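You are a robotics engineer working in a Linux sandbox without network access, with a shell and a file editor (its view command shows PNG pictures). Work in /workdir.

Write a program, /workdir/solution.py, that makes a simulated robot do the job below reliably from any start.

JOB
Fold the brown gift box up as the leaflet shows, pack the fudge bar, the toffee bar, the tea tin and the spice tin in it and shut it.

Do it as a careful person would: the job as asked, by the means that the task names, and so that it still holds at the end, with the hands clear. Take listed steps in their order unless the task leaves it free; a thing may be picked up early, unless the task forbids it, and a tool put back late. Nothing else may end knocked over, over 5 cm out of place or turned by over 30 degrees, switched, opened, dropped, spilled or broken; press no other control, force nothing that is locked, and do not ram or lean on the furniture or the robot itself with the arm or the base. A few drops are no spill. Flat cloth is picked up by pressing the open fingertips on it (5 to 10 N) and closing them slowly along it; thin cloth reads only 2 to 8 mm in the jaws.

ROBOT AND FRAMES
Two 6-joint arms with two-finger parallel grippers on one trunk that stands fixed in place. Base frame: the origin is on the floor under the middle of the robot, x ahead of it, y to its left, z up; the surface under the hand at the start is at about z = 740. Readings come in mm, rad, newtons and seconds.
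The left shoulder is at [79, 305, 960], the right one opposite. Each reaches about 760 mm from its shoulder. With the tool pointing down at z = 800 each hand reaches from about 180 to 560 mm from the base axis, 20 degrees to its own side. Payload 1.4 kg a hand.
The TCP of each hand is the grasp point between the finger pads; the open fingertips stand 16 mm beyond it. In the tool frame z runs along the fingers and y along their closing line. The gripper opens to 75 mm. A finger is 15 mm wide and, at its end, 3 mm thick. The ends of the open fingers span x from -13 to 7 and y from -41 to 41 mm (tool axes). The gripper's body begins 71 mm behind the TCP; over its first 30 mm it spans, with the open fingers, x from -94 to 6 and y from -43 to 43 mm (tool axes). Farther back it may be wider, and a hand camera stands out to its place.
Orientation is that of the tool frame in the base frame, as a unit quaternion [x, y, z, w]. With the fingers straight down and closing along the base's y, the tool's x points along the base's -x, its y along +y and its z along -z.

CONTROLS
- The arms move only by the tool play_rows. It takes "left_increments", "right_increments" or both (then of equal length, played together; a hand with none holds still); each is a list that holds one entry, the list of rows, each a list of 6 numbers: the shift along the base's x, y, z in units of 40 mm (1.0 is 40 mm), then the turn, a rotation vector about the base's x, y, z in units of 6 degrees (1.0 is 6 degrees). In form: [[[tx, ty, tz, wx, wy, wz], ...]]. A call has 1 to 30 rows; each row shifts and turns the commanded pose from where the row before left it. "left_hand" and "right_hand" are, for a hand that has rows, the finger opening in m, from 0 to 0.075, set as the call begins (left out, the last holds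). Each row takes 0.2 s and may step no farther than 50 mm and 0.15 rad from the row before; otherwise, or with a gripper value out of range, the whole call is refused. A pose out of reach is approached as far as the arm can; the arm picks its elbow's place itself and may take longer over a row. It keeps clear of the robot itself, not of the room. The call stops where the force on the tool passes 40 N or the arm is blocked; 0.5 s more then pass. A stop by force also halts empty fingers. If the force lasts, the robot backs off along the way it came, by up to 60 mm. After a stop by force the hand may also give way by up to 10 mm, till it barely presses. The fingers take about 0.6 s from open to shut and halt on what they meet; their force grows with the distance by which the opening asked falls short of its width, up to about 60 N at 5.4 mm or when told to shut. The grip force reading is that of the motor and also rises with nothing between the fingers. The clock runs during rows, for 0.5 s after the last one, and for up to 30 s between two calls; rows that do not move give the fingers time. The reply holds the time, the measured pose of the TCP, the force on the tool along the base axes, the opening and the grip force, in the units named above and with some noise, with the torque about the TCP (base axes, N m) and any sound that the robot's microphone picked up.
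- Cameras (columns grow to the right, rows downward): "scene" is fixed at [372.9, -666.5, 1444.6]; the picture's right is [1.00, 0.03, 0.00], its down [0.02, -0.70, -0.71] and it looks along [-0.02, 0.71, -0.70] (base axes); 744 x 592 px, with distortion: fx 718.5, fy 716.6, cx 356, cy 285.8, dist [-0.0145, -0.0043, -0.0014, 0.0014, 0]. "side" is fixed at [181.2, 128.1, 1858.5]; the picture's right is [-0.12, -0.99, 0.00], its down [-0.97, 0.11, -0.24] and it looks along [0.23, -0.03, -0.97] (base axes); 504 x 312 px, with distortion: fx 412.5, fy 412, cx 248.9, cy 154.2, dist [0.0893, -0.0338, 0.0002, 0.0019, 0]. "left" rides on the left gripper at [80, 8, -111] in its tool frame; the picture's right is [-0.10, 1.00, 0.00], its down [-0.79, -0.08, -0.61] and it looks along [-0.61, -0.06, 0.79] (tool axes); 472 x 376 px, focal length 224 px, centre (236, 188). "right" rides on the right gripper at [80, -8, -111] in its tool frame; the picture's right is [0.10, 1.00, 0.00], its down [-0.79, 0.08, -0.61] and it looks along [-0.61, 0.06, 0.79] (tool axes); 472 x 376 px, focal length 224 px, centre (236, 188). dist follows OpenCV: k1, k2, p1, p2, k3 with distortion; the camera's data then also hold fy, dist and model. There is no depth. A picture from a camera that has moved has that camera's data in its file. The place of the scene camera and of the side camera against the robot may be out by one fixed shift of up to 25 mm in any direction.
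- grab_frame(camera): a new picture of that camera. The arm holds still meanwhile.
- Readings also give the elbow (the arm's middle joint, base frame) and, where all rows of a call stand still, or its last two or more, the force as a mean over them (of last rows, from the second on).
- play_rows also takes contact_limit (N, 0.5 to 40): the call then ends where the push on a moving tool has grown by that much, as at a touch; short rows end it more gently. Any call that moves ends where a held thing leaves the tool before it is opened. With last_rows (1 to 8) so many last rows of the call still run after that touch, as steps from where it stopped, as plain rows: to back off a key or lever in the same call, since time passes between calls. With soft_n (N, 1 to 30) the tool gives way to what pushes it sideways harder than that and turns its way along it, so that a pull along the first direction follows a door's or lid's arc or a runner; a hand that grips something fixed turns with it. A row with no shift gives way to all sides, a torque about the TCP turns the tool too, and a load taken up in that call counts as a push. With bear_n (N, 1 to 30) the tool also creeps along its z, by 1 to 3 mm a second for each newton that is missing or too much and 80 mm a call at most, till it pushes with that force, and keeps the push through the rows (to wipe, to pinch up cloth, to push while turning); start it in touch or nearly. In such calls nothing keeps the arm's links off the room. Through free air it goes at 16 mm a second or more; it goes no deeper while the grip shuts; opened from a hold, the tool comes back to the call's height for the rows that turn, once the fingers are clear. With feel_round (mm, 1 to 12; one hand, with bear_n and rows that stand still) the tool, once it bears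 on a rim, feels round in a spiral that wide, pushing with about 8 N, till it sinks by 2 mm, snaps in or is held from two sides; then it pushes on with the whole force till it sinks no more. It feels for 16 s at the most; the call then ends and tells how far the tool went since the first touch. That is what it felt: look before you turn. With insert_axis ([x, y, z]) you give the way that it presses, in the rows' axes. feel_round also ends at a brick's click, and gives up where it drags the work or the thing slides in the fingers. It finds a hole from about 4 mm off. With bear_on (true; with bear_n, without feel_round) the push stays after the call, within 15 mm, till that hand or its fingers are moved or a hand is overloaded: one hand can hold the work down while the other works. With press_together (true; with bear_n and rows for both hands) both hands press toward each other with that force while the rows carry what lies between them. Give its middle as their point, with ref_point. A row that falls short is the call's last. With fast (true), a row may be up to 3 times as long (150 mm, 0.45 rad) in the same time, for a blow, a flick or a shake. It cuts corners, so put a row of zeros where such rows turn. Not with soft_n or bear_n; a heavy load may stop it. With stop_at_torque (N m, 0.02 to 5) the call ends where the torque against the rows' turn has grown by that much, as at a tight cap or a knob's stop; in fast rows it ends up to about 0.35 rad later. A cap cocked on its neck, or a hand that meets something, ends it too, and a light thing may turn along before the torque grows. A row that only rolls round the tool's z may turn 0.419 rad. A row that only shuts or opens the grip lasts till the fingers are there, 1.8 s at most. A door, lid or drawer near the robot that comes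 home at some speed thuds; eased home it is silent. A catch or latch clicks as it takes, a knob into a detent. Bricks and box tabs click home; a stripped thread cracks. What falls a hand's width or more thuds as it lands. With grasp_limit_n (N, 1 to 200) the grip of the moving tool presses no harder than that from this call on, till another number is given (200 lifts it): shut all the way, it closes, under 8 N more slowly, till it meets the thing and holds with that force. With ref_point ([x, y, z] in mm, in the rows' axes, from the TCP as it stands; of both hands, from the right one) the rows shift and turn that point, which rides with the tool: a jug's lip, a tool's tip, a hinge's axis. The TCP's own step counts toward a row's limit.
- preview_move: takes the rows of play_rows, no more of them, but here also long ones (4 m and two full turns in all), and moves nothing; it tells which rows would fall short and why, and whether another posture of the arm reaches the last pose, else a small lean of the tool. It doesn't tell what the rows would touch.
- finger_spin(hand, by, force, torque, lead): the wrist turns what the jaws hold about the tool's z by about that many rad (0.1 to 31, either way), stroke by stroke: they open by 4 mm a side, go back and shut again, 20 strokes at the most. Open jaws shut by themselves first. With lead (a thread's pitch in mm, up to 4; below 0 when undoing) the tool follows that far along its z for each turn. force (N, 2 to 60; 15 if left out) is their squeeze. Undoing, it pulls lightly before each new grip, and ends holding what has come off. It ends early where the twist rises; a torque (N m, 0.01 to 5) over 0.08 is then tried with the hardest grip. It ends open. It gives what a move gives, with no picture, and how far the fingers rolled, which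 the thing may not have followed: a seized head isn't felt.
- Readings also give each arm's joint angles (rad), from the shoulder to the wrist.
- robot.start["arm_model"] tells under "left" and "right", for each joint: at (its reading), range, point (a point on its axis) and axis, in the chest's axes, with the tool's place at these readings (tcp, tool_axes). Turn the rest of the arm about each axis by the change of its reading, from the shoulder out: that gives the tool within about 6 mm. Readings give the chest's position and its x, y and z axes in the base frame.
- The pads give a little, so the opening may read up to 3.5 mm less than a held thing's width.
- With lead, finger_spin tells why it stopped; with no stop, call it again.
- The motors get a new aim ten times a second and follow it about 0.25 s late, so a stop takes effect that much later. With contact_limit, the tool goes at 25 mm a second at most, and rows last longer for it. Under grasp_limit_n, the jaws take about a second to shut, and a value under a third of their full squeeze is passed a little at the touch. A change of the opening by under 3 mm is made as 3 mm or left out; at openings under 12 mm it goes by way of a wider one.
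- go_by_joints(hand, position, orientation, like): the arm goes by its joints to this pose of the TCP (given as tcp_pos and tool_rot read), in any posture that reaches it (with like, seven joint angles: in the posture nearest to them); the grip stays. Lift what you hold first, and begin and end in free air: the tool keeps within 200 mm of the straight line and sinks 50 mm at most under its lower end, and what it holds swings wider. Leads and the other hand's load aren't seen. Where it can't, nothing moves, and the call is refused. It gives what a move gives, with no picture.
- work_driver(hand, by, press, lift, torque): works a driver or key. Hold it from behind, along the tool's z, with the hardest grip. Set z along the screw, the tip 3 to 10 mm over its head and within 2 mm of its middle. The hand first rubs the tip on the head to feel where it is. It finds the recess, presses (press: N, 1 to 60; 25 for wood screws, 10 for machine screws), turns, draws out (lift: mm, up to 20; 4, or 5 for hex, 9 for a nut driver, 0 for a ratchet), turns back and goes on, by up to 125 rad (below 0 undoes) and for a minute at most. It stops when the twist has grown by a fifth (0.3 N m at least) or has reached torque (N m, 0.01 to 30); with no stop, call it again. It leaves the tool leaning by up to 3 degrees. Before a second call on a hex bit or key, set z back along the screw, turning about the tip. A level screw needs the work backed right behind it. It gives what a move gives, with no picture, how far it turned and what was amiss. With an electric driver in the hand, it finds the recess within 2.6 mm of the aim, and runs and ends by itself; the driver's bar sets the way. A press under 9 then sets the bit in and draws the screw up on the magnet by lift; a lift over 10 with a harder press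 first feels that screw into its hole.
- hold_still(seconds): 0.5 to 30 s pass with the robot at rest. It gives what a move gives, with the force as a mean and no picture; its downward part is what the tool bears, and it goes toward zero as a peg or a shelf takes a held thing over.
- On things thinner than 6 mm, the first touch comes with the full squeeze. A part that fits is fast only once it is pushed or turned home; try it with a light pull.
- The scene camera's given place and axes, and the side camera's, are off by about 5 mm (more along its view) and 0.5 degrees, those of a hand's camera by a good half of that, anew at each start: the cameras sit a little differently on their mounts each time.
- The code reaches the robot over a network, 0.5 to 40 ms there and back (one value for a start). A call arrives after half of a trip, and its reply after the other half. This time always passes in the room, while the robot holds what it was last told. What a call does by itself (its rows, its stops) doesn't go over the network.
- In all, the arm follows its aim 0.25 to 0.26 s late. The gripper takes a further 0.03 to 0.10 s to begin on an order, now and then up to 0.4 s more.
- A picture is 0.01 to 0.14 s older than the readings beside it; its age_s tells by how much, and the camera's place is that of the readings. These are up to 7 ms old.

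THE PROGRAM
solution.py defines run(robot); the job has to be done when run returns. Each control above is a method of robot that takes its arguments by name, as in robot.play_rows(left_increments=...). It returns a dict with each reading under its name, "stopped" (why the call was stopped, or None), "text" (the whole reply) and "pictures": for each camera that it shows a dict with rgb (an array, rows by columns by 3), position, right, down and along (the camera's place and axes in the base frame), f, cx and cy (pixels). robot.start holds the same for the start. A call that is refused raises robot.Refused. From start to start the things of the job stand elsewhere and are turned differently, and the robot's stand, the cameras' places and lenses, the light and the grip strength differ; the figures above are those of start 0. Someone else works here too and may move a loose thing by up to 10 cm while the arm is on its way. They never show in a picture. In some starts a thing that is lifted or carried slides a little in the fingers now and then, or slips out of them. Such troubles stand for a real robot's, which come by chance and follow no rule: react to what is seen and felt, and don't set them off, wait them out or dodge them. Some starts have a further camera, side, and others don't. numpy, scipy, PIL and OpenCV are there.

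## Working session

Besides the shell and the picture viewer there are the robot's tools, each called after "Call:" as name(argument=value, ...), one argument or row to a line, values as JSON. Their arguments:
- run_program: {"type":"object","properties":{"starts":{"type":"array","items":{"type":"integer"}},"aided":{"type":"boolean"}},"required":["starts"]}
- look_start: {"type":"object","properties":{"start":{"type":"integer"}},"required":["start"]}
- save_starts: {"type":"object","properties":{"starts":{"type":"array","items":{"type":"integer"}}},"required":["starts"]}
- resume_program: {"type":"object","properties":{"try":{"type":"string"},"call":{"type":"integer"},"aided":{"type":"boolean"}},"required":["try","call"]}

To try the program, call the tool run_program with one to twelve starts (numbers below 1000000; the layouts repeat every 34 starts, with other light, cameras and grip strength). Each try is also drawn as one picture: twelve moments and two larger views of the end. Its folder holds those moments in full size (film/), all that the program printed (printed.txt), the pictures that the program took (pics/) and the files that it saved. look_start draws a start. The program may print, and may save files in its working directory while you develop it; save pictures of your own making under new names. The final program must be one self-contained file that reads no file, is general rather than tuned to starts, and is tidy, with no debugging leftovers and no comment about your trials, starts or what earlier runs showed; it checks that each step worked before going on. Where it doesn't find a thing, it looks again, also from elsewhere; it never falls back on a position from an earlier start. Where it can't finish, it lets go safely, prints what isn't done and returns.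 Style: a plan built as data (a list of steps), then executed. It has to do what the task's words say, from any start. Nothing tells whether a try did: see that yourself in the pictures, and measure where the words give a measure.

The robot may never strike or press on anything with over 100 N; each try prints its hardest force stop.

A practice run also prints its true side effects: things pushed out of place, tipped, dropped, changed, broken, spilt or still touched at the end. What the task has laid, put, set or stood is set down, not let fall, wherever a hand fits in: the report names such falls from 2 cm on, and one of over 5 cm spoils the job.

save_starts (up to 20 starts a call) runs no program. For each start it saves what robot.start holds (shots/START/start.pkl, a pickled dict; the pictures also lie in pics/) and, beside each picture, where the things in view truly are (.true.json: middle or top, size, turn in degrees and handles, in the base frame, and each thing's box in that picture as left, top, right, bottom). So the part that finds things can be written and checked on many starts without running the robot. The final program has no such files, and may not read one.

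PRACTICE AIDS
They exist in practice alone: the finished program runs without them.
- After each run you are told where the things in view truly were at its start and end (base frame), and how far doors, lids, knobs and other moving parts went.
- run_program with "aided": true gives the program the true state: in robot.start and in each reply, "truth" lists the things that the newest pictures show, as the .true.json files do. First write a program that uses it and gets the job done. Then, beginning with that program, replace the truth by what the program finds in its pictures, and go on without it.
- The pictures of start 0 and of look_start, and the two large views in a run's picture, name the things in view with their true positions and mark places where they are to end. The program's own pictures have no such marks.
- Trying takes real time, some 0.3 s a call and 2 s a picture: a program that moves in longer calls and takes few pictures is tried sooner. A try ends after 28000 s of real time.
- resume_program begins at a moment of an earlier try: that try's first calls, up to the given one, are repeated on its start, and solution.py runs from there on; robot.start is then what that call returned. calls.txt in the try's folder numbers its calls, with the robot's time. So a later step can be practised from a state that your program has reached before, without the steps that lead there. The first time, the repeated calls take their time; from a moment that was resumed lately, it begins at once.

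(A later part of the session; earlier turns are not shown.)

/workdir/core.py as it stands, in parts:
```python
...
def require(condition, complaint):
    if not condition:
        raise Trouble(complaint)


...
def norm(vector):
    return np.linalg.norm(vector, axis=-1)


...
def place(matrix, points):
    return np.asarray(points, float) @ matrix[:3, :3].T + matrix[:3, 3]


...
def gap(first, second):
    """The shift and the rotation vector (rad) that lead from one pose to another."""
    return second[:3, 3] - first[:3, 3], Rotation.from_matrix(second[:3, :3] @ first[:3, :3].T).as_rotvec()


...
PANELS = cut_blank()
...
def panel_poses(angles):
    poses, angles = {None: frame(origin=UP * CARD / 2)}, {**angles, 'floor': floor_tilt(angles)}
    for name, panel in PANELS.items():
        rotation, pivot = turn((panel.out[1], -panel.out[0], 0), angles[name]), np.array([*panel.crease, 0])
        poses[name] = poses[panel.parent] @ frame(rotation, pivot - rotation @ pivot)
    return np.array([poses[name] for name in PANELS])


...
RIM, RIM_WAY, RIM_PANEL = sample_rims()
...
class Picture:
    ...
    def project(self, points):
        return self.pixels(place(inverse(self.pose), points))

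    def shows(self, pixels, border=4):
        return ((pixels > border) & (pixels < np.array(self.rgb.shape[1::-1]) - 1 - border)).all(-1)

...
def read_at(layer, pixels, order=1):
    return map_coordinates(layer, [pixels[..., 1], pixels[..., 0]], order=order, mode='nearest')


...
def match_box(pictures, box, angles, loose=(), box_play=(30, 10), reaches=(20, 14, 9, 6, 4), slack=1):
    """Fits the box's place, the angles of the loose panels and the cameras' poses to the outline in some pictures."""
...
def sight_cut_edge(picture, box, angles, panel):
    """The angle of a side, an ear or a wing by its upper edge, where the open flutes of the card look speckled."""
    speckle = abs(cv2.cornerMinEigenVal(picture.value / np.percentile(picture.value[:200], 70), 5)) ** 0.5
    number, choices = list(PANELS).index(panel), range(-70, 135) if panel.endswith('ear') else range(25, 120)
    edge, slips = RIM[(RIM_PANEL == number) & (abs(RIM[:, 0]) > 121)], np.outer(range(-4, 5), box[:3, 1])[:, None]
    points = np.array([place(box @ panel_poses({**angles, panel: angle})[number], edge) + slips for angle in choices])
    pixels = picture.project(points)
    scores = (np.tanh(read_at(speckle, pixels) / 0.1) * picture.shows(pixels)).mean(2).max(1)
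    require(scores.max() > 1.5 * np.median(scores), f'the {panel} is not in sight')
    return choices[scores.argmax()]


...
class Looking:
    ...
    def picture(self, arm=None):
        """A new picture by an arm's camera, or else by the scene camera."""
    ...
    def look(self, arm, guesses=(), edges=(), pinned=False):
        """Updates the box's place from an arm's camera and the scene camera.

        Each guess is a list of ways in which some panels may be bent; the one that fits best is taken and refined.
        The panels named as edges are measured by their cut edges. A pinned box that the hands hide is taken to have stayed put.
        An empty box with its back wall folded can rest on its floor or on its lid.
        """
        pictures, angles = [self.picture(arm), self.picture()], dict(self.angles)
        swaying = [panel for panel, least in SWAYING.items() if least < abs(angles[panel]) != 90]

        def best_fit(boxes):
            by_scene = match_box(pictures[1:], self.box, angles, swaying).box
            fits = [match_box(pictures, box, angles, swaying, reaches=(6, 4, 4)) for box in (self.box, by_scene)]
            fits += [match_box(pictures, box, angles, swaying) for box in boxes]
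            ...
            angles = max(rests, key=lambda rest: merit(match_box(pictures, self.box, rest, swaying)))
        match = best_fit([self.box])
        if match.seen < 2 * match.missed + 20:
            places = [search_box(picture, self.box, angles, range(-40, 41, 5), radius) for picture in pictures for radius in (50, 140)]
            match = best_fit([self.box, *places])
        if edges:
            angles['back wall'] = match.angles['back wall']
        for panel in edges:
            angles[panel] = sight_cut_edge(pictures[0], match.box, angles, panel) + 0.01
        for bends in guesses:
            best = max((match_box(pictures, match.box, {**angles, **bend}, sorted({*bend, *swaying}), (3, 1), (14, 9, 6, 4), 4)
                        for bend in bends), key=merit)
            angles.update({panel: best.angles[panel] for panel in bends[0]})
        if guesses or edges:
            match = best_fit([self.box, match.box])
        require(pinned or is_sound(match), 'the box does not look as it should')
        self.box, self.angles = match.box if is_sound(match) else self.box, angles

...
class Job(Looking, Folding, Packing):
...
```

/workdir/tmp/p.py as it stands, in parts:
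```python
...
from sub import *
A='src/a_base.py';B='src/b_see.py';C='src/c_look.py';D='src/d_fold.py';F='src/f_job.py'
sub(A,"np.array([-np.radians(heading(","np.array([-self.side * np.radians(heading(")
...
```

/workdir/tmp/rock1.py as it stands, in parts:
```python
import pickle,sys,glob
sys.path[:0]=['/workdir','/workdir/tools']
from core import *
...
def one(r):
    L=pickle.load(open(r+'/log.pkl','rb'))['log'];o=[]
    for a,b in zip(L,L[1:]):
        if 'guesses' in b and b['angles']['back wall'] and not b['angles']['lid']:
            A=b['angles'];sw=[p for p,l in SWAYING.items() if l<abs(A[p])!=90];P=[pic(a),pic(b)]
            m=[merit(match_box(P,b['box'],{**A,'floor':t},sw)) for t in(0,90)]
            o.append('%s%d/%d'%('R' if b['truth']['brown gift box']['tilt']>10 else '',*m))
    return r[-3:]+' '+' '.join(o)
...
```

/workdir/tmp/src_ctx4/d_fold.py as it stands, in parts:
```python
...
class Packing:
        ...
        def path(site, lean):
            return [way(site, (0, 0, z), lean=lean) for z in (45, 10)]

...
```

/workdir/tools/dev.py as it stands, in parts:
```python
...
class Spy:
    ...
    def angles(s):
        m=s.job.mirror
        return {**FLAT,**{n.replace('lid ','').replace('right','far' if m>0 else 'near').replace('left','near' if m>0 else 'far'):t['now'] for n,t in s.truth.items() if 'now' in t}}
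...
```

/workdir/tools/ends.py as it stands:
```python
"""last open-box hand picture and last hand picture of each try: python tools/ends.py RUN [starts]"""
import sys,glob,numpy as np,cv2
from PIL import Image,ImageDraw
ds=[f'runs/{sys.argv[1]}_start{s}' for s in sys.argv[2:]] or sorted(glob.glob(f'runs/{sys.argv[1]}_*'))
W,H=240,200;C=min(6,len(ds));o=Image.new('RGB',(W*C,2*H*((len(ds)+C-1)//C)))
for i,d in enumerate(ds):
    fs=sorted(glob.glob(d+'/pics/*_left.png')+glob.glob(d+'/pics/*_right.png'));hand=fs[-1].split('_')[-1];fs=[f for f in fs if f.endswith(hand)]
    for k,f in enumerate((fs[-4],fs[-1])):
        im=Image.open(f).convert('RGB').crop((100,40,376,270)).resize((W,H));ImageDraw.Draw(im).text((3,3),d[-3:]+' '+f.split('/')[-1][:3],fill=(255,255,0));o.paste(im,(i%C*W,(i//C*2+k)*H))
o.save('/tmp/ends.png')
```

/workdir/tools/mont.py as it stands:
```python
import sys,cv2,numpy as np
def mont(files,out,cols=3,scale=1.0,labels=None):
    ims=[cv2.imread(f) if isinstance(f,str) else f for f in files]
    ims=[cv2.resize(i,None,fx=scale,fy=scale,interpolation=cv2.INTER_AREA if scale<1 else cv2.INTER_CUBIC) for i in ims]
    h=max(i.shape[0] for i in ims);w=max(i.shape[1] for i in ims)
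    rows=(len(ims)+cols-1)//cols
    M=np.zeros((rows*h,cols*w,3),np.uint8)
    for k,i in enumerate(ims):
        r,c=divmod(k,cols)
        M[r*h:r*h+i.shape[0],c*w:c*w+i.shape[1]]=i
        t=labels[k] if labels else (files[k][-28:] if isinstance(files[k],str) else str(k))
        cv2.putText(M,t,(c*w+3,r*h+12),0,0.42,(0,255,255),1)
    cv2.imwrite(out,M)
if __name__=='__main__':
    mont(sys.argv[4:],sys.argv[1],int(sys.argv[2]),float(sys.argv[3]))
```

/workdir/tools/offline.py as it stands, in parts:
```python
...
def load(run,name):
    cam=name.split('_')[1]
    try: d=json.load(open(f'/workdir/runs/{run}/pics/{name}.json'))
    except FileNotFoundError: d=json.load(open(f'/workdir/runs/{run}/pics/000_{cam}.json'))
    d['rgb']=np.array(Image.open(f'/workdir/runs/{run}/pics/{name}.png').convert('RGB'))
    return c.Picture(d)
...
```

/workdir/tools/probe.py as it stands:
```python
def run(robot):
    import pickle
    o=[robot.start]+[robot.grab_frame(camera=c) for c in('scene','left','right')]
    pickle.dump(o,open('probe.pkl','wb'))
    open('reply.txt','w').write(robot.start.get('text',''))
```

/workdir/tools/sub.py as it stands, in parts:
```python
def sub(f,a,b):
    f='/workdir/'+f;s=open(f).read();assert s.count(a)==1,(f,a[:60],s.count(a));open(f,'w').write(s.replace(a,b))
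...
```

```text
truly, at the end (base frame, mm): brown gift box middle [387.0, 29.0, 741.0], turned -179.0 degrees; fudge bar middle [349.0, 56.0, 754.0], turned 91.0 degrees; brown gift box inside top [387.0, 28.0, 743.0], turned -179.0 degrees; toffee bar middle [421.0, -3.0, 754.0], turned -89.0 degrees; tea tin middle [421.0, 62.0, 754.0], turned 147.0 degrees; spice tin middle [349.0, -10.0, 754.0], turned 169.0 degrees; brown gift box wall top middle [386.0, 105.0, 793.0], turned to 89.2 degrees (shut 90.0, open 0.0); brown gift box right front ear middle [331.0, 105.0, 767.0], turned to 89.6 degrees (shut 90.0, open 0.0); brown gift box front wall middle [386.0, 109.0, 767.0], turned to 89.4 degrees (shut 90.0, open 0.0); brown gift box lid flap middle [386.0, 97.0, 774.0], turned to 87.9 degrees (shut 90.0, open 0.0); brown gift box inner wall middle [386.0, 102.0, 767.0], turned to 90.0 degrees (shut 90.0, open 0.0); brown gift box left front ear middle [440.0, 106.0, 767.0], turned to 89.6 degrees (shut 90.0, open 0.0); brown gift box right back ear middle [332.0, -47.0, 767.0], turned to 89.4 degrees (shut 90.0, open 0.0); brown gift box back wall middle [388.0, -51.0, 767.0], turned to 87.4 degrees (shut 90.0, open 0.0); brown gift box lid middle [387.0, 22.0, 794.0], turned to 91.6 degrees (shut 90.0, open 0.0); brown gift box right lid wing middle [307.0, 25.0, 774.0], turned to 90.8 degrees (shut 90.0, open 0.0)
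truly, parts that move: brown gift box lid flap turns from 90 (shut) to 0 (open) degrees: 0 at the start, 0 to 134.8 on the way, 87.9 at the end; brown gift box left lid wing turns from 90 (shut) to 0 (open) degrees: 0 at the start, 0 to 172 on the way, 92.5 at the end; brown gift box lid turns from 90 (shut) to 0 (open) degrees: 0 at the start, -2.2 to 93.6 on the way, 91.6 at the end; brown gift box right lid wing turns from 90 (shut) to 0 (open) degrees: 0 at the start, 0 to 172 on the way, 90.8 at the end; brown gift box right front ear turns from 90 (shut) to 0 (open) degrees: -0 at the start, -78 to 170.4 on the way, 89.6 at the end; brown gift box right side turns from 90 (shut) to 0 (open) degrees: -0 at the start, -0 to 161 on the way, 89.9 at the end; brown gift box inner wall turns from 90 (shut) to 0 (open) degrees: -0 at the start, -0 to 113 on the way, 90 at the end; brown gift box wall top turns from 90 (shut) to 0 (open) degrees: -0 at the start, -0 to 97.8 on the way, 89.2 at the end
The box is folded, packed and shut.

start 292: the program ran to its end; ended at 1014 s after 664 calls; force stops 0; side effects: none; picture: runs/091_start292/film.png
truly, at the start (base frame, mm): brown gift box middle [459.0, 28.0, 741.0], turned 48.0 degrees; fudge bar middle [487.0, 278.0, 751.0], turned -177.0 degrees; brown gift box inside top [458.0, 29.0, 743.0], turned 48.0 degrees; toffee bar middle [346.0, -325.0, 751.0], turned -19.0 degrees; tea tin middle [353.0, 413.0, 751.0], turned -144.0 degrees; spice tin middle [557.0, -270.0, 751.0], turned 8.0 degrees; brown gift box lid middle [306.0, 164.0, 741.0], turned to -0.0 degrees (shut 90.0, open 0.0); brown gift box right lid wing middle [370.0, 240.0, 741.0], turned to 0.0 degrees (shut 90.0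, open 0.0); brown gift box back wall middle [381.0, 98.0, 741.0], turned to -0.0 degrees (shut 90.0, open 0.0); brown gift box lid flap middle [235.0, 227.0, 741.0], turned to 0.0 degrees (shut 90.0, open 0.0); brown gift box right back ear middle [454.0, 179.0, 741.0], turned to 0.0 degrees (shut 90.0, open 0.0); brown gift box left lid wing middle [238.0, 92.0, 741.0], turned to 0.0 degrees (shut 90.0, open 0.0); brown gift box left back ear middle [308.0, 15.0, 741.0], turned to 0.0 degrees (shut 90.0, open 0.0); brown gift box left side middle [386.0, -54.0, 741.0], turned to -0.0 degrees (shut 90.0, open 0.0); brown gift box right side middle [532.0, 110.0, 741.0], turned to -0.0 degrees (shut 90.0, open 0.0); brown gift box left front ear middle [465.0, -124.0, 741.0], turned to -0.0 degrees (shut 90.0, open 0.0)
truly, at the end (base frame, mm): brown gift box middle [386.0, -33.0, 741.0], turned -1.0 degrees; fudge bar middle [421.0, 0.0, 754.0], turned 89.0 degrees; brown gift box inside top [386.0, -31.0, 743.0], turned -1.0 degrees; toffee bar middle [350.0, -60.0, 754.0], turned 90.0 degrees; tea tin middle [350.0, 7.0, 754.0], turned 100.0 degrees; brown gift box wall top middle [385.0, -109.0, 793.0], turned to 89.5 degrees (shut 90.0, open 0.0); brown gift box left front ear middle [330.0, -108.0, 767.0], turned to 89.6 degrees (shut 90.0, open 0.0); brown gift box front wall middle [385.0, -112.0, 767.0], turned to 89.4 degrees (shut 90.0, open 0.0); brown gift box lid flap middle [385.0, -101.0, 774.0], turned to 87.8 degrees (shut 90.0, open 0.0); brown gift box inner wall middle [385.0, -105.0, 767.0], turned to 89.7 degrees (shut 90.0, open 0.0); brown gift box right front ear middle [440.0, -109.0, 767.0], turned to 89.6 degrees (shut 90.0, open 0.0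); brown gift box left back ear middle [331.0, 44.0, 767.0], turned to 89.5 degrees (shut 90.0, open 0.0); brown gift box back wall middle [386.0, 47.0, 767.0], turned to 87.5 degrees (shut 90.0, open 0.0); brown gift box lid middle [386.0, -26.0, 794.0], turned to 91.7 degrees (shut 90.0, open 0.0); brown gift box left lid wing middle [307.0, -28.0, 774.0], turned to 92.4 degrees (shut 90.0, open 0.0); brown gift box left side middle [302.0, -32.0, 767.0], turned to 90.7 degrees (shut 90.0, open 0.0)
truly, parts that move: brown gift box lid turns from 90 (shut) to 0 (open) degrees: -0 at the start, -2.1 to 92.5 on the way, 91.7 at the end; brown gift box right lid wing turns from 90 (shut) to 0 (open) degrees: 0 at the start, 0 to 172 on the way, 92.5 at the end; brown gift box back wall turns from 90 (shut) to 0 (open) degrees: -0 at the start, -2 to 90.5 on the way, 87.5 at the end; brown gift box lid flap turns from 90 (shut) to 0 (open) degrees: 0 at the start, 0 to 134.6 on the way, 87.8 at the end; brown gift box right back ear turns from 90 (shut) to 0 (open) degrees: 0 at the start, -77.6 to 167.9 on the way, 89.4 at the end; brown gift box left lid wing turns from 90 (shut) to 0 (open) degrees: 0 at the start, 0 to 172 on the way, 92.4 at the end; brown gift box left back ear turns from 90 (shut) to 0 (open) degrees: 0 at the start, -77.2 to 171.6 on the way, 89.5 at the end; brown gift box left side turns from 90 (shut) to 0 (open) degrees: -0 at the start, -0 to 160.8 on the way, 90.7 at the end
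square the wings: the near wing is not in sight
square the wings: the near wing is not in sight
square the wings: the near wing is not in sight
The box is folded, packed and shut.

start 293: the program ran to its end; ended at 955 s after 636 calls; force stops 0; side effects: none; picture: runs/091_start293/film.png
truly, at the start (base frame, mm): brown gift box middle [532.0, 31.0, 741.0], turned 156.0 degrees; fudge bar middle [437.0, 340.0, 751.0], turned 154.0 degrees; brown gift box inside top [532.0, 30.0, 743.0], turned 156.0 degrees; toffee bar middle [411.0, -438.0, 751.0], turned -11.0 degrees; tea tin middle [367.0, 173.0, 751.0], turned -14.0 degrees; spice tin middle [700.0, -419.0, 751.0], turned 41.0 degrees; brown gift box right lid wing middle [359.0, -119.0, 741.0], turned to 0.0 degrees (shut 90.0, open 0.0); brown gift box right side middle [432.0, 75.0, 741.0], turned to -0.0 degrees (shut 90.0, open 0.0); brown gift box right back ear middle [390.0, -20.0, 741.0], turned to 0.0 degrees (shut 90.0, open 0.0); brown gift box lid middle [451.0, -156.0, 741.0], turned to 0.0 degrees (shut 90.0, open 0.0); brown gift box lid flap middle [412.0, -243.0, 741.0], turned to 0.0 degrees (shut 90.0, open 0.0); brown gift box right front ear middle [474.0, 171.0, 741.0], turned to -0.0 degrees (shut 90.0, open 0.0); brown gift box back wall middle [490.0, -65.0, 741.0], turned to -0.0 degrees (shut 90.0, open 0.0); brown gift box left lid wing middle [540.0, -199.0, 741.0], turned to 0.0 degrees (shut 90.0, open 0.0); brown gift box front wall middle [575.0, 127.0, 741.0], turned to -0.0 degrees (shut 90.0, open 0.0); brown gift box wall top middle [586.0, 154.0, 741.0], turned to -0.0 degrees (shut 90.0, open 0.0)
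truly, at the end (base frame, mm): brown gift box middle [384.0, 34.0, 741.0], turned -180.0 degrees; fudge bar middle [347.0, 61.0, 754.0], turned 90.0 degrees; brown gift box inside top [384.0, 32.0, 743.0], turned -180.0 degrees; toffee bar middle [417.0, 0.0, 754.0], turned 90.0 degrees; tea tin middle [417.0, 66.0, 754.0], turned -71.0 degrees; spice tin middle [347.0, -7.0, 754.0], turned 137.0 degrees; brown gift box wall top middle [383.0, 110.0, 793.0], turned to 89.4 degrees (shut 90.0, open 0.0); brown gift box right front ear middle [329.0, 109.0, 767.0], turned to 89.6 degrees (shut 90.0, open 0.0); brown gift box front wall middle [383.0, 113.0, 767.0], turned to 89.4 degrees (shut 90.0, open 0.0); brown gift box lid flap middle [384.0, 101.0, 774.0], turned to 87.8 degrees (shut 90.0, open 0.0); brown gift box inner wall middle [384.0, 106.0, 767.0], turned to 89.8 degrees (shut 90.0, open 0.0); brown gift box left front ear middle [438.0, 110.0, 767.0], turned to 89.6 degrees (shut 90.0, open 0.0); brown gift box right back ear middle [329.0, -43.0, 767.0], turned to 89.5 degrees (shut 90.0, open 0.0); brown gift box back wall middle [385.0, -47.0, 767.0], turned to 87.5 degrees (shut 90.0, open 0.0); brown gift box lid middle [384.0, 26.0, 794.0], turned to 91.7 degrees (shut 90.0, open 0.0); brown gift box right lid wing middle [305.0, 29.0, 774.0], turned to 91.7 degrees (shut 90.0, open 0.0)
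truly, parts that move: brown gift box right lid wing turns from 90 (shut) to 0 (open) degrees: 0 at the start, 0 to 172 on the way, 91.7 at the end; brown gift box right side turns from 90 (shut) to 0 (open) degrees: -0 at the start, -0 to 160.6 on the way, 90 at the end; brown gift box right back ear turns from 90 (shut) to 0 (open) degrees: 0 at the start, -76.8 to 171.8 on the way, 89.5 at the end; brown gift box lid turns from 90 (shut) to 0 (open) degrees: 0 at the start, -3.6 to 92.1 on the way, 91.7 at the end; brown gift box lid flap turns from 90 (shut) to 0 (open) degrees: 0 at the start, 0 to 134 on the way, 87.8 at the end; brown gift box right front ear turns from 90 (shut) to 0 (open) degrees: -0 at the start, -76.8 to 170.5 on the way, 89.6 at the end; brown gift box back wall turns from 90 (shut) to 0 (open) degrees: -0 at the start, -1.8 to 90.5 on the way, 87.5 at the end; brown gift box left lid wing turns from 90 (shut) to 0 (open) degrees: 0 at the start, 0 to 172 on the way, 93.1 at the end
The box is folded, packed and shut.

start 295: the program ran to its end; ended at 908 s after 585 calls; force stops 0; side effects: none; picture: runs/091_start295/film.png
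truly, at the start (base frame, mm): brown gift box middle [448.0, -107.0, 741.0], turned 131.0 degrees; fudge bar middle [370.0, 169.0, 751.0], turned -172.0 degrees; brown gift box inside top [447.0, -108.0, 743.0], turned 131.0 degrees; toffee bar middle [633.0, -474.0, 751.0], turned 67.0 degrees; tea tin middle [560.0, 312.0, 751.0], turned -5.0 degrees; spice tin middle [479.0, -371.0, 751.0], turned -34.0 degrees; brown gift box back wall middle [369.0, -176.0, 741.0], turned to -0.0 degrees (shut 90.0, open 0.0); brown gift box left back ear middle [441.0, -258.0, 741.0], turned to 0.0 degrees (shut 90.0, open 0.0); brown gift box left lid wing middle [356.0, -318.0, 741.0], turned to 0.0 degrees (shut 90.0, open 0.0); brown gift box lid middle [294.0, -241.0, 741.0], turned to 0.0 degrees (shut 90.0, open 0.0); brown gift box right side middle [376.0, -24.0, 741.0], turned to 0.0 degrees (shut 90.0, open 0.0); brown gift box right back ear middle [297.0, -93.0, 741.0], turned to 0.0 degrees (shut 90.0, open 0.0); brown gift box left side middle [520.0, -190.0, 741.0], turned to -0.0 degrees (shut 90.0, open 0.0); brown gift box right lid wing middle [226.0, -168.0, 741.0], turned to 0.0 degrees (shut 90.0, open 0.0); brown gift box lid flap middle [222.0, -303.0, 741.0], turned to 0.0 degrees (shut 90.0, open 0.0); brown gift box right front ear middle [455.0, 44.0, 741.0], turned to -0.0 degrees (shut 90.0, open 0.0)
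truly, at the end (base frame, mm): brown gift box middle [384.0, 18.0, 741.0], turned -179.0 degrees; fudge bar middle [347.0, 43.0, 754.0], turned 90.0 degrees; toffee bar middle [421.0, -14.0, 754.0], turned -89.0 degrees; tea tin middle [418.0, 46.0, 754.0], turned -100.0 degrees; brown gift box wall top middle [384.0, 94.0, 793.0], turned to 89.5 degrees (shut 90.0, open 0.0); brown gift box right front ear middle [329.0, 93.0, 767.0], turned to 89.6 degrees (shut 90.0, open 0.0); brown gift box front wall middle [383.0, 97.0, 767.0], turned to 89.4 degrees (shut 90.0, open 0.0); brown gift box inner wall middle [384.0, 90.0, 767.0], turned to 89.7 degrees (shut 90.0, open 0.0); brown gift box lid flap middle [384.0, 85.0, 773.0], turned to 87.8 degrees (shut 90.0, open 0.0); brown gift box left front ear middle [438.0, 94.0, 767.0], turned to 89.6 degrees (shut 90.0, open 0.0); brown gift box right back ear middle [330.0, -59.0, 767.0], turned to 89.5 degrees (shut 90.0, open 0.0); brown gift box back wall middle [385.0, -63.0, 767.0], turned to 87.5 degrees (shut 90.0, open 0.0); brown gift box left back ear middle [440.0, -58.0, 767.0], turned to 89.5 degrees (shut 90.0, open 0.0); brown gift box lid middle [384.0, 11.0, 793.0], turned to 91.8 degrees (shut 90.0, open 0.0); brown gift box right lid wing middle [306.0, 13.0, 774.0], turned to 92.4 degrees (shut 90.0, open 0.0); brown gift box right side middle [300.0, 17.0, 767.0], turned to 90.2 degrees (shut 90.0, open 0.0)
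truly, parts that move: brown gift box back wall turns from 90 (shut) to 0 (open) degrees: -0 at the start, -1.8 to 90.5 on the way, 87.5 at the end; brown gift box left back ear turns from 90 (shut) to 0 (open) degrees: 0 at the start, -78 to 171.8 on the way, 89.5 at the end; brown gift box left lid wing turns from 90 (shut) to 0 (open) degrees: 0 at the start, 0 to 172 on the way, 92.9 at the end; brown gift box lid turns from 90 (shut) to 0 (open) degrees: 0 at the start, -2.5 to 94.5 on the way, 91.8 at the end; brown gift box right side turns from 90 (shut) to 0 (open) degrees: 0 at the start, 0 to 161 on the way, 90.2 at the end; brown gift box right back ear turns from 90 (shut) to 0 (open) degrees: 0 at the start, -78.1 to 169.6 on the way, 89.5 at the end; brown gift box left side turns from 90 (shut) to 0 (open) degrees: -0 at the start, -0 to 161 on the way, 90.4 at the end; brown gift box right lid wing turns from 90 (shut) to 0 (open) degrees: 0 at the start, 0 to 172 on the way, 92.4 at the end
The box is folded, packed and shut.
```

```bash
cd /workdir && cmp solution.py solution_091.py && echo same; python tools/ends.py 091 283 289 290 292 295; cp /tmp/ends.png /tmp/ends91.png; python tools/ends.py 085 273 278 280; cp /tmp/ends.png /tmp/ends85.png
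```

```text
same
```

View /tmp/ends91.png

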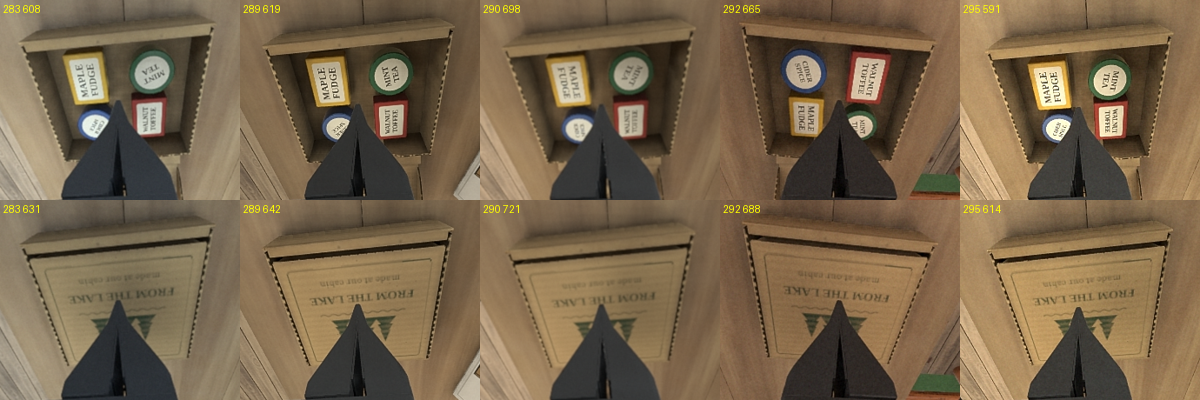

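View /tmp/ends85.png

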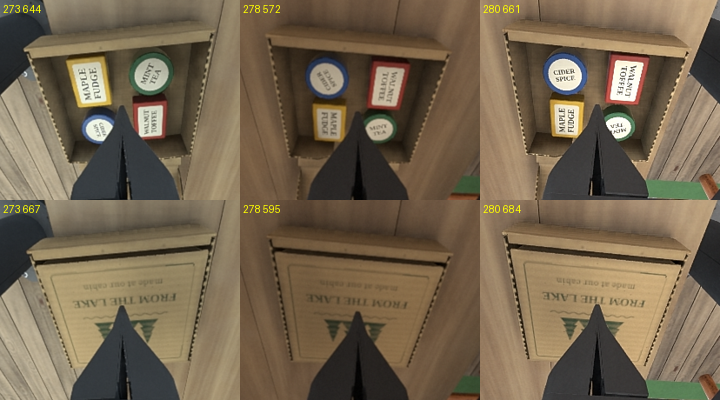

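```bash
cd /workdir; for s in 284 285 287 288 290; do echo "$s: $(grep go_by runs/091_start$s/calls.txt | awk '{printf "%s@%s ",$1,$2}')"; done; sed -n 490,545p runs/091_start292/calls.txt | awk '{printf "%s:%s%s ", $1,$2,substr($4,1,1)}'; echo; ls runs/091_start292/pics | grep png | awk -F_ '$1>505 && $1<600' | tr '\n' ' '
```

```text
284: 108@159.5 109@160.2 169@235.2 170@235.9 
285: 294@418.2 295@418.9 591@886.8 592@887.5 
287: 173@242.2 174@243.0 477@694.6 478@695.3 
288: 108@175.3 109@176.0 311@467.6 312@468.3 
290: 336@476.0 337@476.8 503@721.1 504@721.8 525@750.8 526@751.5 
490:738.8p 491:738.9g 492:741.2p 493:741.3g 494:741.3g 495:744.5p 496:746.8p 497:746.8g 498:746.9g 499:748.7p 500:750.2p 501:751.4p 502:754.4p 503:755.7p 504:757.9p 505:757.9g 506:760.3p 507:760.3g 508:760.4g 509:763.5p 510:765.9p 511:765.9g 512:765.9g 513:767.7p 514:769.3p 515:770.4p 516:773.2p 517:774.5p 518:776.7p 519:776.8g 520:779.1p 521:779.2g 522:779.2g 523:782.3p 524:784.7p 525:784.7g 526:784.8g 527:787.8p 528:791.6p 529:795.3p 530:797.9p 531:797.9g 532:798.0g 533:799.5p 534:801.8p 535:802.8p 536:803.7p 537:804.6p 538:806.4p 539:809.3p 540:809.3g 541:809.4g 542:810.8p 543:813.2p 544:814.1p 545:815.1p 
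509_left.png 510_scene.png 512_left.png 513_scene.png 520_scene.png 522_right.png 523_scene.png 526_left.png 527_scene.png 534_scene.png 536_right.png 537_scene.png 540_left.png 541_scene.png 548_scene.png 550_right.png 551_scene.png 554_left.png 555_scene.png 560_left.png 561_scene.png 569_left.png 570_scene.png 583_left.png 584_scene.png 587_right.png 588_scene.png 595_right.png 596_scene.png 599_left.png 
```

```bash
cd /workdir && python tools/mont.py /tmp/m.png 2 1 runs/091_start292/pics/{512,526,540,554}_left.png; cp tools/probe.py solution.py
```

```text
(no output)
```

View /tmp/m.png

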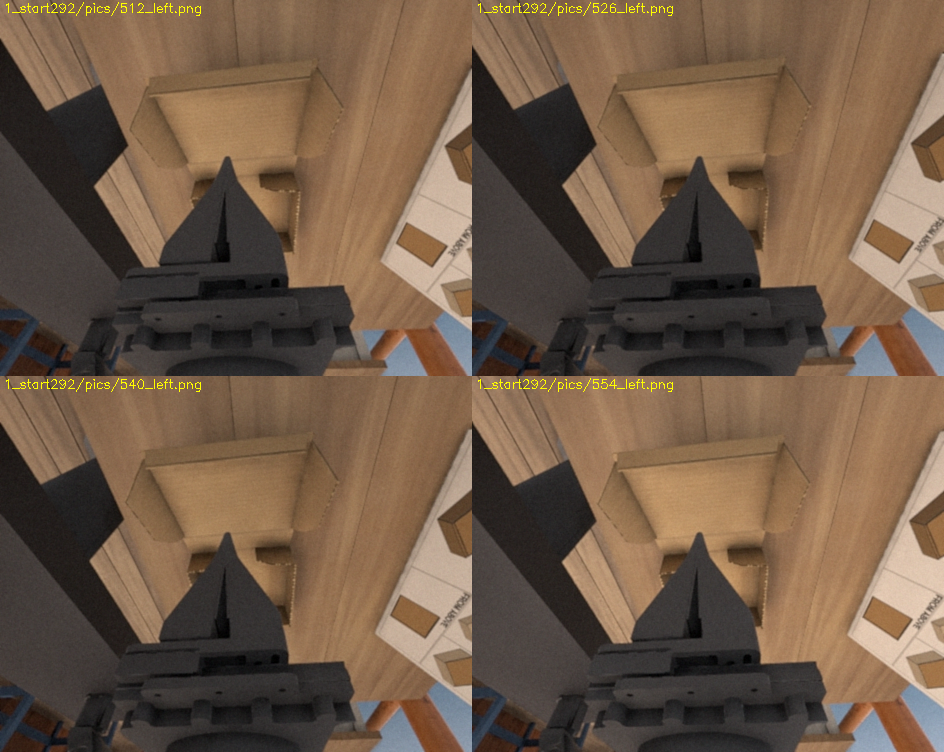

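Call:
resume_program(
  try="091_start285",
  call=590,
  aided=true,
)

```text
start 285: the program ran to its end; ended at 886 s after 3 calls; force stops 0; side effects: none; picture: runs/092_start285/film.png
truly, at the start (base frame, mm): brown gift box middle [456.0, 40.0, 741.0], turned -44.0 degrees; fudge bar middle [649.0, 380.0, 751.0], turned 25.0 degrees; brown gift box inside top [457.0, 41.0, 743.0], turned -44.0 degrees; toffee bar middle [366.0, -286.0, 751.0], turned 74.0 degrees; tea tin middle [437.0, 303.0, 751.0], turned -140.0 degrees; spice tin middle [550.0, -225.0, 751.0], turned 171.0 degrees; brown gift box inner wall middle [343.0, -77.0, 741.0], turned to -0.0 degrees (shut 90.0, open 0.0); brown gift box wall top middle [363.0, -57.0, 741.0], turned to -0.0 degrees (shut 90.0, open 0.0); brown gift box front wall middle [383.0, -36.0, 741.0], turned to -0.0 degrees (shut 90.0, open 0.0); brown gift box right front ear middle [462.0, -112.0, 741.0], turned to -0.0 degrees (shut 90.0, open 0.0); brown gift box left front ear middle [304.0, 40.0, 741.0], turned to -0.0 degrees (shut 90.0, open 0.0); brown gift box right side middle [535.0, -36.0, 741.0], turned to -0.0 degrees (shut 90.0, open 0.0); brown gift box left side middle [376.0, 116.0, 741.0], turned to -0.0 degrees (shut 90.0, open 0.0); brown gift box back wall middle [528.0, 115.0, 741.0], turned to -0.0 degrees (shut 90.0, open 0.0); brown gift box right back ear middle [607.0, 39.0, 741.0], turned to 0.0 degrees (shut 90.0, open 0.0); brown gift box left back ear middle [449.0, 191.0, 741.0], turned to 0.0 degrees (shut 90.0, open 0.0)
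truly, at the end (base frame, mm): brown gift box middle [383.0, -32.0, 741.0], turned 0.0 degrees; fudge bar middle [417.0, 0.0, 754.0], turned -90.0 degrees; brown gift box inside top [383.0, -30.0, 743.0], turned 0.0 degrees; toffee bar middle [346.0, -61.0, 754.0], turned 90.0 degrees; tea tin middle [350.0, 9.0, 754.0], turned 125.0 degrees; spice tin middle [432.0, -411.0, 751.0], turned 129.0 degrees; brown gift box lid flap middle [384.0, 230.0, 840.0], turned to 69.2 degrees (shut 90.0, open 0.0); brown gift box left lid wing middle [305.0, 158.0, 810.0], turned to 92.2 degrees (shut 90.0, open 0.0); brown gift box lid middle [384.0, 163.0, 790.0], turned to -0.8 degrees (shut 90.0, open 0.0); brown gift box right front ear middle [438.0, -108.0, 767.0], turned to 89.6 degrees (shut 90.0, open 0.0); brown gift box wall top middle [383.0, -108.0, 793.0], turned to 88.7 degrees (shut 90.0, open 0.0); brown gift box front wall middle [383.0, -111.0, 767.0], turned to 89.4 degrees (shut 90.0, open 0.0); brown gift box right lid wing middle [462.0, 158.0, 810.0], turned to 93.1 degrees (shut 90.0, open 0.0); brown gift box inner wall middle [383.0, -104.0, 768.0], turned to 90.5 degrees (shut 90.0, open 0.0); brown gift box left front ear middle [329.0, -107.0, 767.0], turned to 89.6 degrees (shut 90.0, open 0.0); brown gift box back wall middle [384.0, 71.0, 752.0], turned to 23.4 degrees (shut 90.0, open 0.0)
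truly, parts that move: brown gift box inner wall turns from 90 (shut) to 0 (open) degrees: -0 at the start, -0 to 114.3 on the way, 90.5 at the end; brown gift box wall top turns from 90 (shut) to 0 (open) degrees: -0 at the start, -0.1 to 97.6 on the way, 88.7 at the end; brown gift box front wall turns from 90 (shut) to 0 (open) degrees: -0 at the start, -0 to 90.5 on the way, 89.4 at the end; brown gift box right front ear turns from 90 (shut) to 0 (open) degrees: -0 at the start, -76 to 171.3 on the way, 89.6 at the end; brown gift box left front ear turns from 90 (shut) to 0 (open) degrees: -0 at the start, -77.4 to 169.7 on the way, 89.6 at the end; brown gift box right side turns from 90 (shut) to 0 (open) degrees: -0 at the start, -0 to 160.7 on the way, 90.4 at the end; brown gift box left side turns from 90 (shut) to 0 (open) degrees: -0 at the start, -0 to 160.8 on the way, 90.3 at the end; brown gift box back wall turns from 90 (shut) to 0 (open) degrees: -0 at the start, -2.2 to 87.7 on the way, 23.4 at the end
```

Call:
resume_program(
  try="091_start285",
  call=293,
  aided=true,
)

```text
start 285: the program ran to its end; ended at 417 s after 3 calls; force stops 0; side effects: none; picture: runs/093_start285/film.png
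truly, at the start (base frame, mm): brown gift box middle [456.0, 40.0, 741.0], turned -44.0 degrees; fudge bar middle [649.0, 380.0, 751.0], turned 25.0 degrees; brown gift box inside top [457.0, 41.0, 743.0], turned -44.0 degrees; toffee bar middle [366.0, -286.0, 751.0], turned 74.0 degrees; tea tin middle [437.0, 303.0, 751.0], turned -140.0 degrees; spice tin middle [550.0, -225.0, 751.0], turned 171.0 degrees; brown gift box inner wall middle [343.0, -77.0, 741.0], turned to -0.0 degrees (shut 90.0, open 0.0); brown gift box wall top middle [363.0, -57.0, 741.0], turned to -0.0 degrees (shut 90.0, open 0.0); brown gift box front wall middle [383.0, -36.0, 741.0], turned to -0.0 degrees (shut 90.0, open 0.0); brown gift box right front ear middle [462.0, -112.0, 741.0], turned to -0.0 degrees (shut 90.0, open 0.0); brown gift box left front ear middle [304.0, 40.0, 741.0], turned to -0.0 degrees (shut 90.0, open 0.0); brown gift box right side middle [535.0, -36.0, 741.0], turned to -0.0 degrees (shut 90.0, open 0.0); brown gift box left side middle [376.0, 116.0, 741.0], turned to -0.0 degrees (shut 90.0, open 0.0); brown gift box back wall middle [528.0, 115.0, 741.0], turned to -0.0 degrees (shut 90.0, open 0.0); brown gift box right back ear middle [607.0, 39.0, 741.0], turned to 0.0 degrees (shut 90.0, open 0.0); brown gift box left back ear middle [449.0, 191.0, 741.0], turned to 0.0 degrees (shut 90.0, open 0.0)
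truly, at the end (base frame, mm): brown gift box middle [388.0, -88.0, 742.0], turned -1.0 degrees; fudge bar middle [649.0, 380.0, 751.0], turned 25.0 degrees; brown gift box inside top [388.0, -86.0, 743.0], turned -1.0 degrees; toffee bar middle [388.0, -517.0, 751.0], turned -34.0 degrees; tea tin middle [427.0, 400.0, 751.0], turned -130.0 degrees; spice tin middle [428.0, -399.0, 751.0], turned 140.0 degrees; brown gift box left side middle [302.0, -86.0, 767.0], turned to 86.5 degrees (shut 90.0, open 0.0); brown gift box left front ear middle [330.0, -164.0, 769.0], turned to 86.8 degrees (shut 90.0, open 0.0); brown gift box left back ear middle [332.0, -10.0, 769.0], turned to 87.9 degrees (shut 90.0, open 0.0); brown gift box front wall middle [386.0, -192.0, 746.0], turned to 11.2 degrees (shut 90.0, open 0.0); brown gift box wall top middle [386.0, -220.0, 752.0], turned to 0.9 degrees (shut 90.0, open 0.0); brown gift box right front ear middle [442.0, -166.0, 768.0], turned to 86.5 degrees (shut 90.0, open 0.0); brown gift box inner wall middle [385.0, -248.0, 759.0], turned to 1.0 degrees (shut 90.0, open 0.0); brown gift box back wall middle [389.0, 17.0, 742.0], turned to -0.0 degrees (shut 90.0, open 0.0); brown gift box right side middle [472.0, -89.0, 767.0], turned to 88.7 degrees (shut 90.0, open 0.0); brown gift box right back ear middle [445.0, -11.0, 768.0], turned to 86.3 degrees (shut 90.0, open 0.0)
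truly, parts that move: brown gift box inner wall turns from 90 (shut) to 0 (open) degrees: -0 at the start, -0 to 1.1 on the way, 1 at the end; brown gift box wall top turns from 90 (shut) to 0 (open) degrees: -0 at the start, -0.1 to 0.9 on the way, 0.9 at the end; brown gift box front wall turns from 90 (shut) to 0 (open) degrees: -0 at the start, -0 to 14.5 on the way, 11.2 at the end; brown gift box right front ear turns from 90 (shut) to 0 (open) degrees: -0 at the start, -76 to 171.3 on the way, 86.5 at the end; brown gift box left front ear turns from 90 (shut) to 0 (open) degrees: -0 at the start, -77.4 to 169.7 on the way, 86.8 at the end; brown gift box right side turns from 90 (shut) to 0 (open) degrees: -0 at the start, -0 to 160.7 on the way, 88.7 at the end; brown gift box left side turns from 90 (shut) to 0 (open) degrees: -0 at the start, -0 to 160.8 on the way, 86.5 at the end; brown gift box back wall turns from 90 (shut) to 0 (open) degrees: -0 at the start, -2.2 to 1 on the way, -0 at the end
```

```bash
cd /workdir && cp solution_091.py solution.py; for r in runs/09[23]_start285; do echo $r; grep -v "^left\|chest\|elbow\|joint\|tool_rot" $r/reply.txt; echo; done
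```

```text
runs/092_start285
time_s: 886.1
right_tcp_pos: [441.1, -347.9, 837.0]
right_contact_force: [2.4, 0.1, -0.4]
right_ft_torque: [0.04, 0.03, 0.07]
right_width: 30.6
right_grip_force: 0.1
stopped in row 7 (right hand): the held thing left the tool; the commanded pose is now the measured one

runs/093_start285
time_s: 417.4
right_tcp_pos: [294.2, -106.8, 789.4]
right_contact_force: [1.6, 0.8, 1.8]
right_mean force: [0.67, 0.28, 0.96]
right_ft_torque: [-0.06, 0.02, 0.02]
right_width: 40.1
right_grip_force: 0.1
right hand out of reach, approached as far as the arm can: row 1 (row 1: the arm can't take that pose from this posture; short by 0.0 mm and 0.052 rad)
```

```bash
cd /workdir; cat > tmp/wing1.py <<'E'
import pickle,sys,glob
sys.path[:0]=['/workdir','/workdir/tools']
from core import *
from multiprocessing import Pool
def pic(e):
    p=Picture(e['data']);p.pose,p.play=e['pose'],e['play'];return p
def ratio(picture,box,angles,panel):
    speckle = abs(cv2.cornerMinEigenVal(picture.value / np.percentile(picture.value[:200], 70), 5)) ** 0.5
    number, choices = list(PANELS).index(panel), range(-70, 135) if panel.endswith('ear') else range(25, 120)
    edge, slips = RIM[(RIM_PANEL == number) & (abs(RIM[:, 0]) > 121)], np.outer(range(-4, 5), box[:3, 1])[:, None]
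    points = np.array([place(box @ panel_poses({**angles, panel: angle})[number], edge) + slips for angle in choices])
    pixels = picture.project(points)
    s = (np.tanh(read_at(speckle, pixels) / 0.1) * picture.shows(pixels)).mean(2).max(1)
    return s.max()/np.median(s),choices[s.argmax()]
def one(r):
    L=pickle.load(open(r+'/log.pkl','rb'))['log'];o=[];rest=[9]
    for a,b in zip(L,L[1:]):
        if b.get('edges') and 'tbox' in b:
            A,T=b['angles'],b['tangles'];P=[pic(a),pic(b)]
            for p in b['edges']:
                q,e=ratio(P[0],b['tbox'],T,p)
                if 'wing' not in p:rest.append(q);continue
                box=match_box(P,b['box'],A,['back wall']).box
                m=max((match_box(P,box,{**A,p:g},sorted({p,'back wall'}),(3,1),(14,9,6,4),4) for g in(A[p]-20,A[p])),key=merit)
                o.append('%.0f r%.1f e%+.0f s%+.0f'%(T[p],q,e-T[p],m.angles[p]-T[p]))
    return r[-3:]+' '+' | '.join(o)+' others min %.1f'%min(rest)
print('\n'.join(Pool(4).map(one,sorted(glob.glob('/workdir/runs/08[38]_start*')))))
E
OMP_NUM_THREADS=1 python tmp/wing1.py; grep -l "not in sight" runs/0[5-9]*_start*/printed.txt | xargs grep -c "not in sight"
```

```text
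148 61 r2.0 e-1 s+0 | 61 r2.0 e-4 s-9 | 94 r6.1 e-4 s-1 | 93 r4.2 e+3 s-1 others min 2.1
149 61 r3.2 e-5 s-0 | 60 r2.3 e+2 s-2 | 93 r8.6 e+0 s-1 | 94 r3.2 e+0 s-1 others min 2.2
150 61 r2.5 e-5 s+0 | 61 r3.5 e+2 s-3 | 93 r11.5 e-2 s+0 | 93 r13.7 e+2 s-2 others min 2.4
151 60 r3.7 e+3 s-2 | 61 r2.2 e-7 s-3 | 95 r10.0 e-4 s+0 | 92 r3.8 e+2 s-1 others min 2.2
152 61 r3.1 e+2 s-1 | 61 r1.9 e-7 s-2 | 93 r8.3 e-2 s-0 | 93 r2.8 e+3 s-0 others min 2.3
153 61 r2.3 e-8 s-1 | 61 r3.5 e+6 s-3 | 95 r10.3 e-7 s-0 | 93 r11.9 e+7 s-0 others min 2.2
155 61 r1.9 e-4 s-0 | 61 r2.8 e+0 s-2 | 92 r7.7 e-2 s+1 | 94 r9.9 e+2 s-2 others min 2.5
156 60 r2.1 e-6 s-3 | 61 r3.0 e+2 s-8 | 94 r10.0 e-2 s-0 | 93 r10.4 e+2 s+0 others min 2.6
275 61 r2.1 e+0 s-4 | 61 r1.4 e-5 s-1 | 93 r7.1 e-1 s-0 | 90 r10.3 e+0 s-1 others min 2.2
281 61 r2.9 e-0 s-3 | 61 r2.1 e-2 s-2 | 94 r11.1 e-1 s+3 | 91 r5.7 e+1 s+4 others min 2.2
3
```

```bash
cd /workdir && cp -r src src_091 && python - <<'E'
import sys;sys.path.insert(0,'tools')
from sub import sub
sub('src/b_see.py','''    require(scores.max() > 1.5 * np.median(scores), f'the {panel} is not in sight')
    return choices[scores.argmax()]''','''    return choices[scores.argmax()] if scores.max() > 1.5 * np.median(scores) else None''')
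sub('src/b_see.py','''where the open flutes of the card look speckled."""''','''where the card's open flutes look speckled; None if they do not."""''')
sub('src/c_look.py','''            angles[panel] = sight_cut_edge(pictures[0], match.box, angles, panel) + 0.01
''','''            angle = sight_cut_edge(pictures[0], match.box, angles, panel)
            if angle is None:
                require(panel.endswith('wing'), f'the {panel} is not in sight')
                guesses = [*guesses, [{panel: 60}, {panel: 89}]]
            else:
                angles[panel] = angle + 0.01
''')
sub('src/c_look.py','''        The panels named as edges are measured by their cut edges. A pinned box that the hands hide is taken to have stayed put.
''','''        The panels named as edges are measured by their cut edges, a wing with a faint one by its outline.
        A pinned box that the hands hide is taken to have stayed put.
''')
E
sh tools/build.sh
cat > tmp/wing2.py <<'E'
import pickle,sys,glob
sys.path[:0]=['/workdir','/workdir/tools']
import core
from core import *
from multiprocessing import Pool
core.sight_cut_edge=lambda *a:None
def pic(e):
    p=Picture(e['data']);p.pose,p.play=e['pose'],e['play'];return p
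def one(r):
    L=pickle.load(open(r+'/log.pkl','rb'))['log'];o=[]
    for a,b in zip(L,L[1:]):
        if 'far wing' in b.get('edges',()):
            j=Job.__new__(Job);j.box,j.angles,j.sweets=b['box'],dict(b['angles']),{};j.picture=lambda arm=None:pic(a if arm else b)
            j.look(1,edges=b['edges']);o+=['%.0f/%.0f'%(j.angles[p],b['tangles'][p]) for p in b['edges']]+['box%.0f'%norm(gap(j.box,b['tbox'])[0])]
    return r[-3:]+' '+' '.join(o)
print('\n'.join(Pool(4).map(one,sorted(glob.glob('/workdir/runs/08[38]_start*')))))
E
OMP_NUM_THREADS=1 python tmp/wing2.py
for x in "290 488 526" "287 462 478"; do set -- $x; sed -n $2,$3p runs/091_start$1/calls.txt | awk '{printf "%s:%.1f%s ", $1,$2-t,substr($4,1,2);t=$2}'; echo; done; grep -hE "(pry|stroke|pinch):" runs/08[38]_start*/trace.txt | awk '{split(substr($5,2),f,",");m=sqrt(f[1]^2+f[2]^2+f[3]^2); if(m>30)print $2,$4,$5,$6,$7,$8}' | head -20
```

```text
148 63/61 56/61 box1 93/94 93/93 box1
149 61/61 61/60 box1 92/93 93/94 box1
150 61/61 58/61 box1 94/93 91/93 box2
151 60/60 58/61 box2 95/95 91/92 box4
152 61/61 59/61 box1 93/93 93/93 box1
153 59/61 57/61 box2 95/95 93/93 box4
155 62/61 59/61 box1 93/92 92/94 box3
156 58/60 56/61 box1 93/94 93/93 box1
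275 58/61 61/61 box2 93/93 89/90 box1
281 60/61 60/61 box1 97/94 95/91 box2
488:700.5pl 489:1.6pl 490:1.1pl 491:1.3pl 492:1.8pl 493:3.1pl 494:1.9pl 495:0.0gr 496:0.1gr 497:3.1pl 498:0.0gr 499:0.1gr 500:4.0pl 501:0.8pl 502:1.0pl 503:0.7go 504:0.7go 505:1.1pl 506:1.5pl 507:1.1pl 508:1.6pl 509:1.3pl 510:3.5pl 511:0.1gr 512:2.5pl 513:0.0gr 514:0.0gr 515:3.9pl 516:3.4pl 517:0.0gr 518:0.0gr 519:2.6pl 520:0.0gr 521:0.1gr 522:3.8pl 523:0.7pl 524:1.1pl 525:0.7go 526:0.7go 
462:673.6pl 463:1.7pl 464:1.1pl 465:1.2pl 466:1.8pl 467:3.1pl 468:1.9pl 469:0.0gr 470:0.1gr 471:3.0pl 472:0.0gr 473:0.0gr 474:4.1pl 475:0.8pl 476:0.9pl 477:1.3go 478:0.7go 
```

```bash
cd /workdir && cp tools/probe.py solution.py
```

```text
(no output)
```

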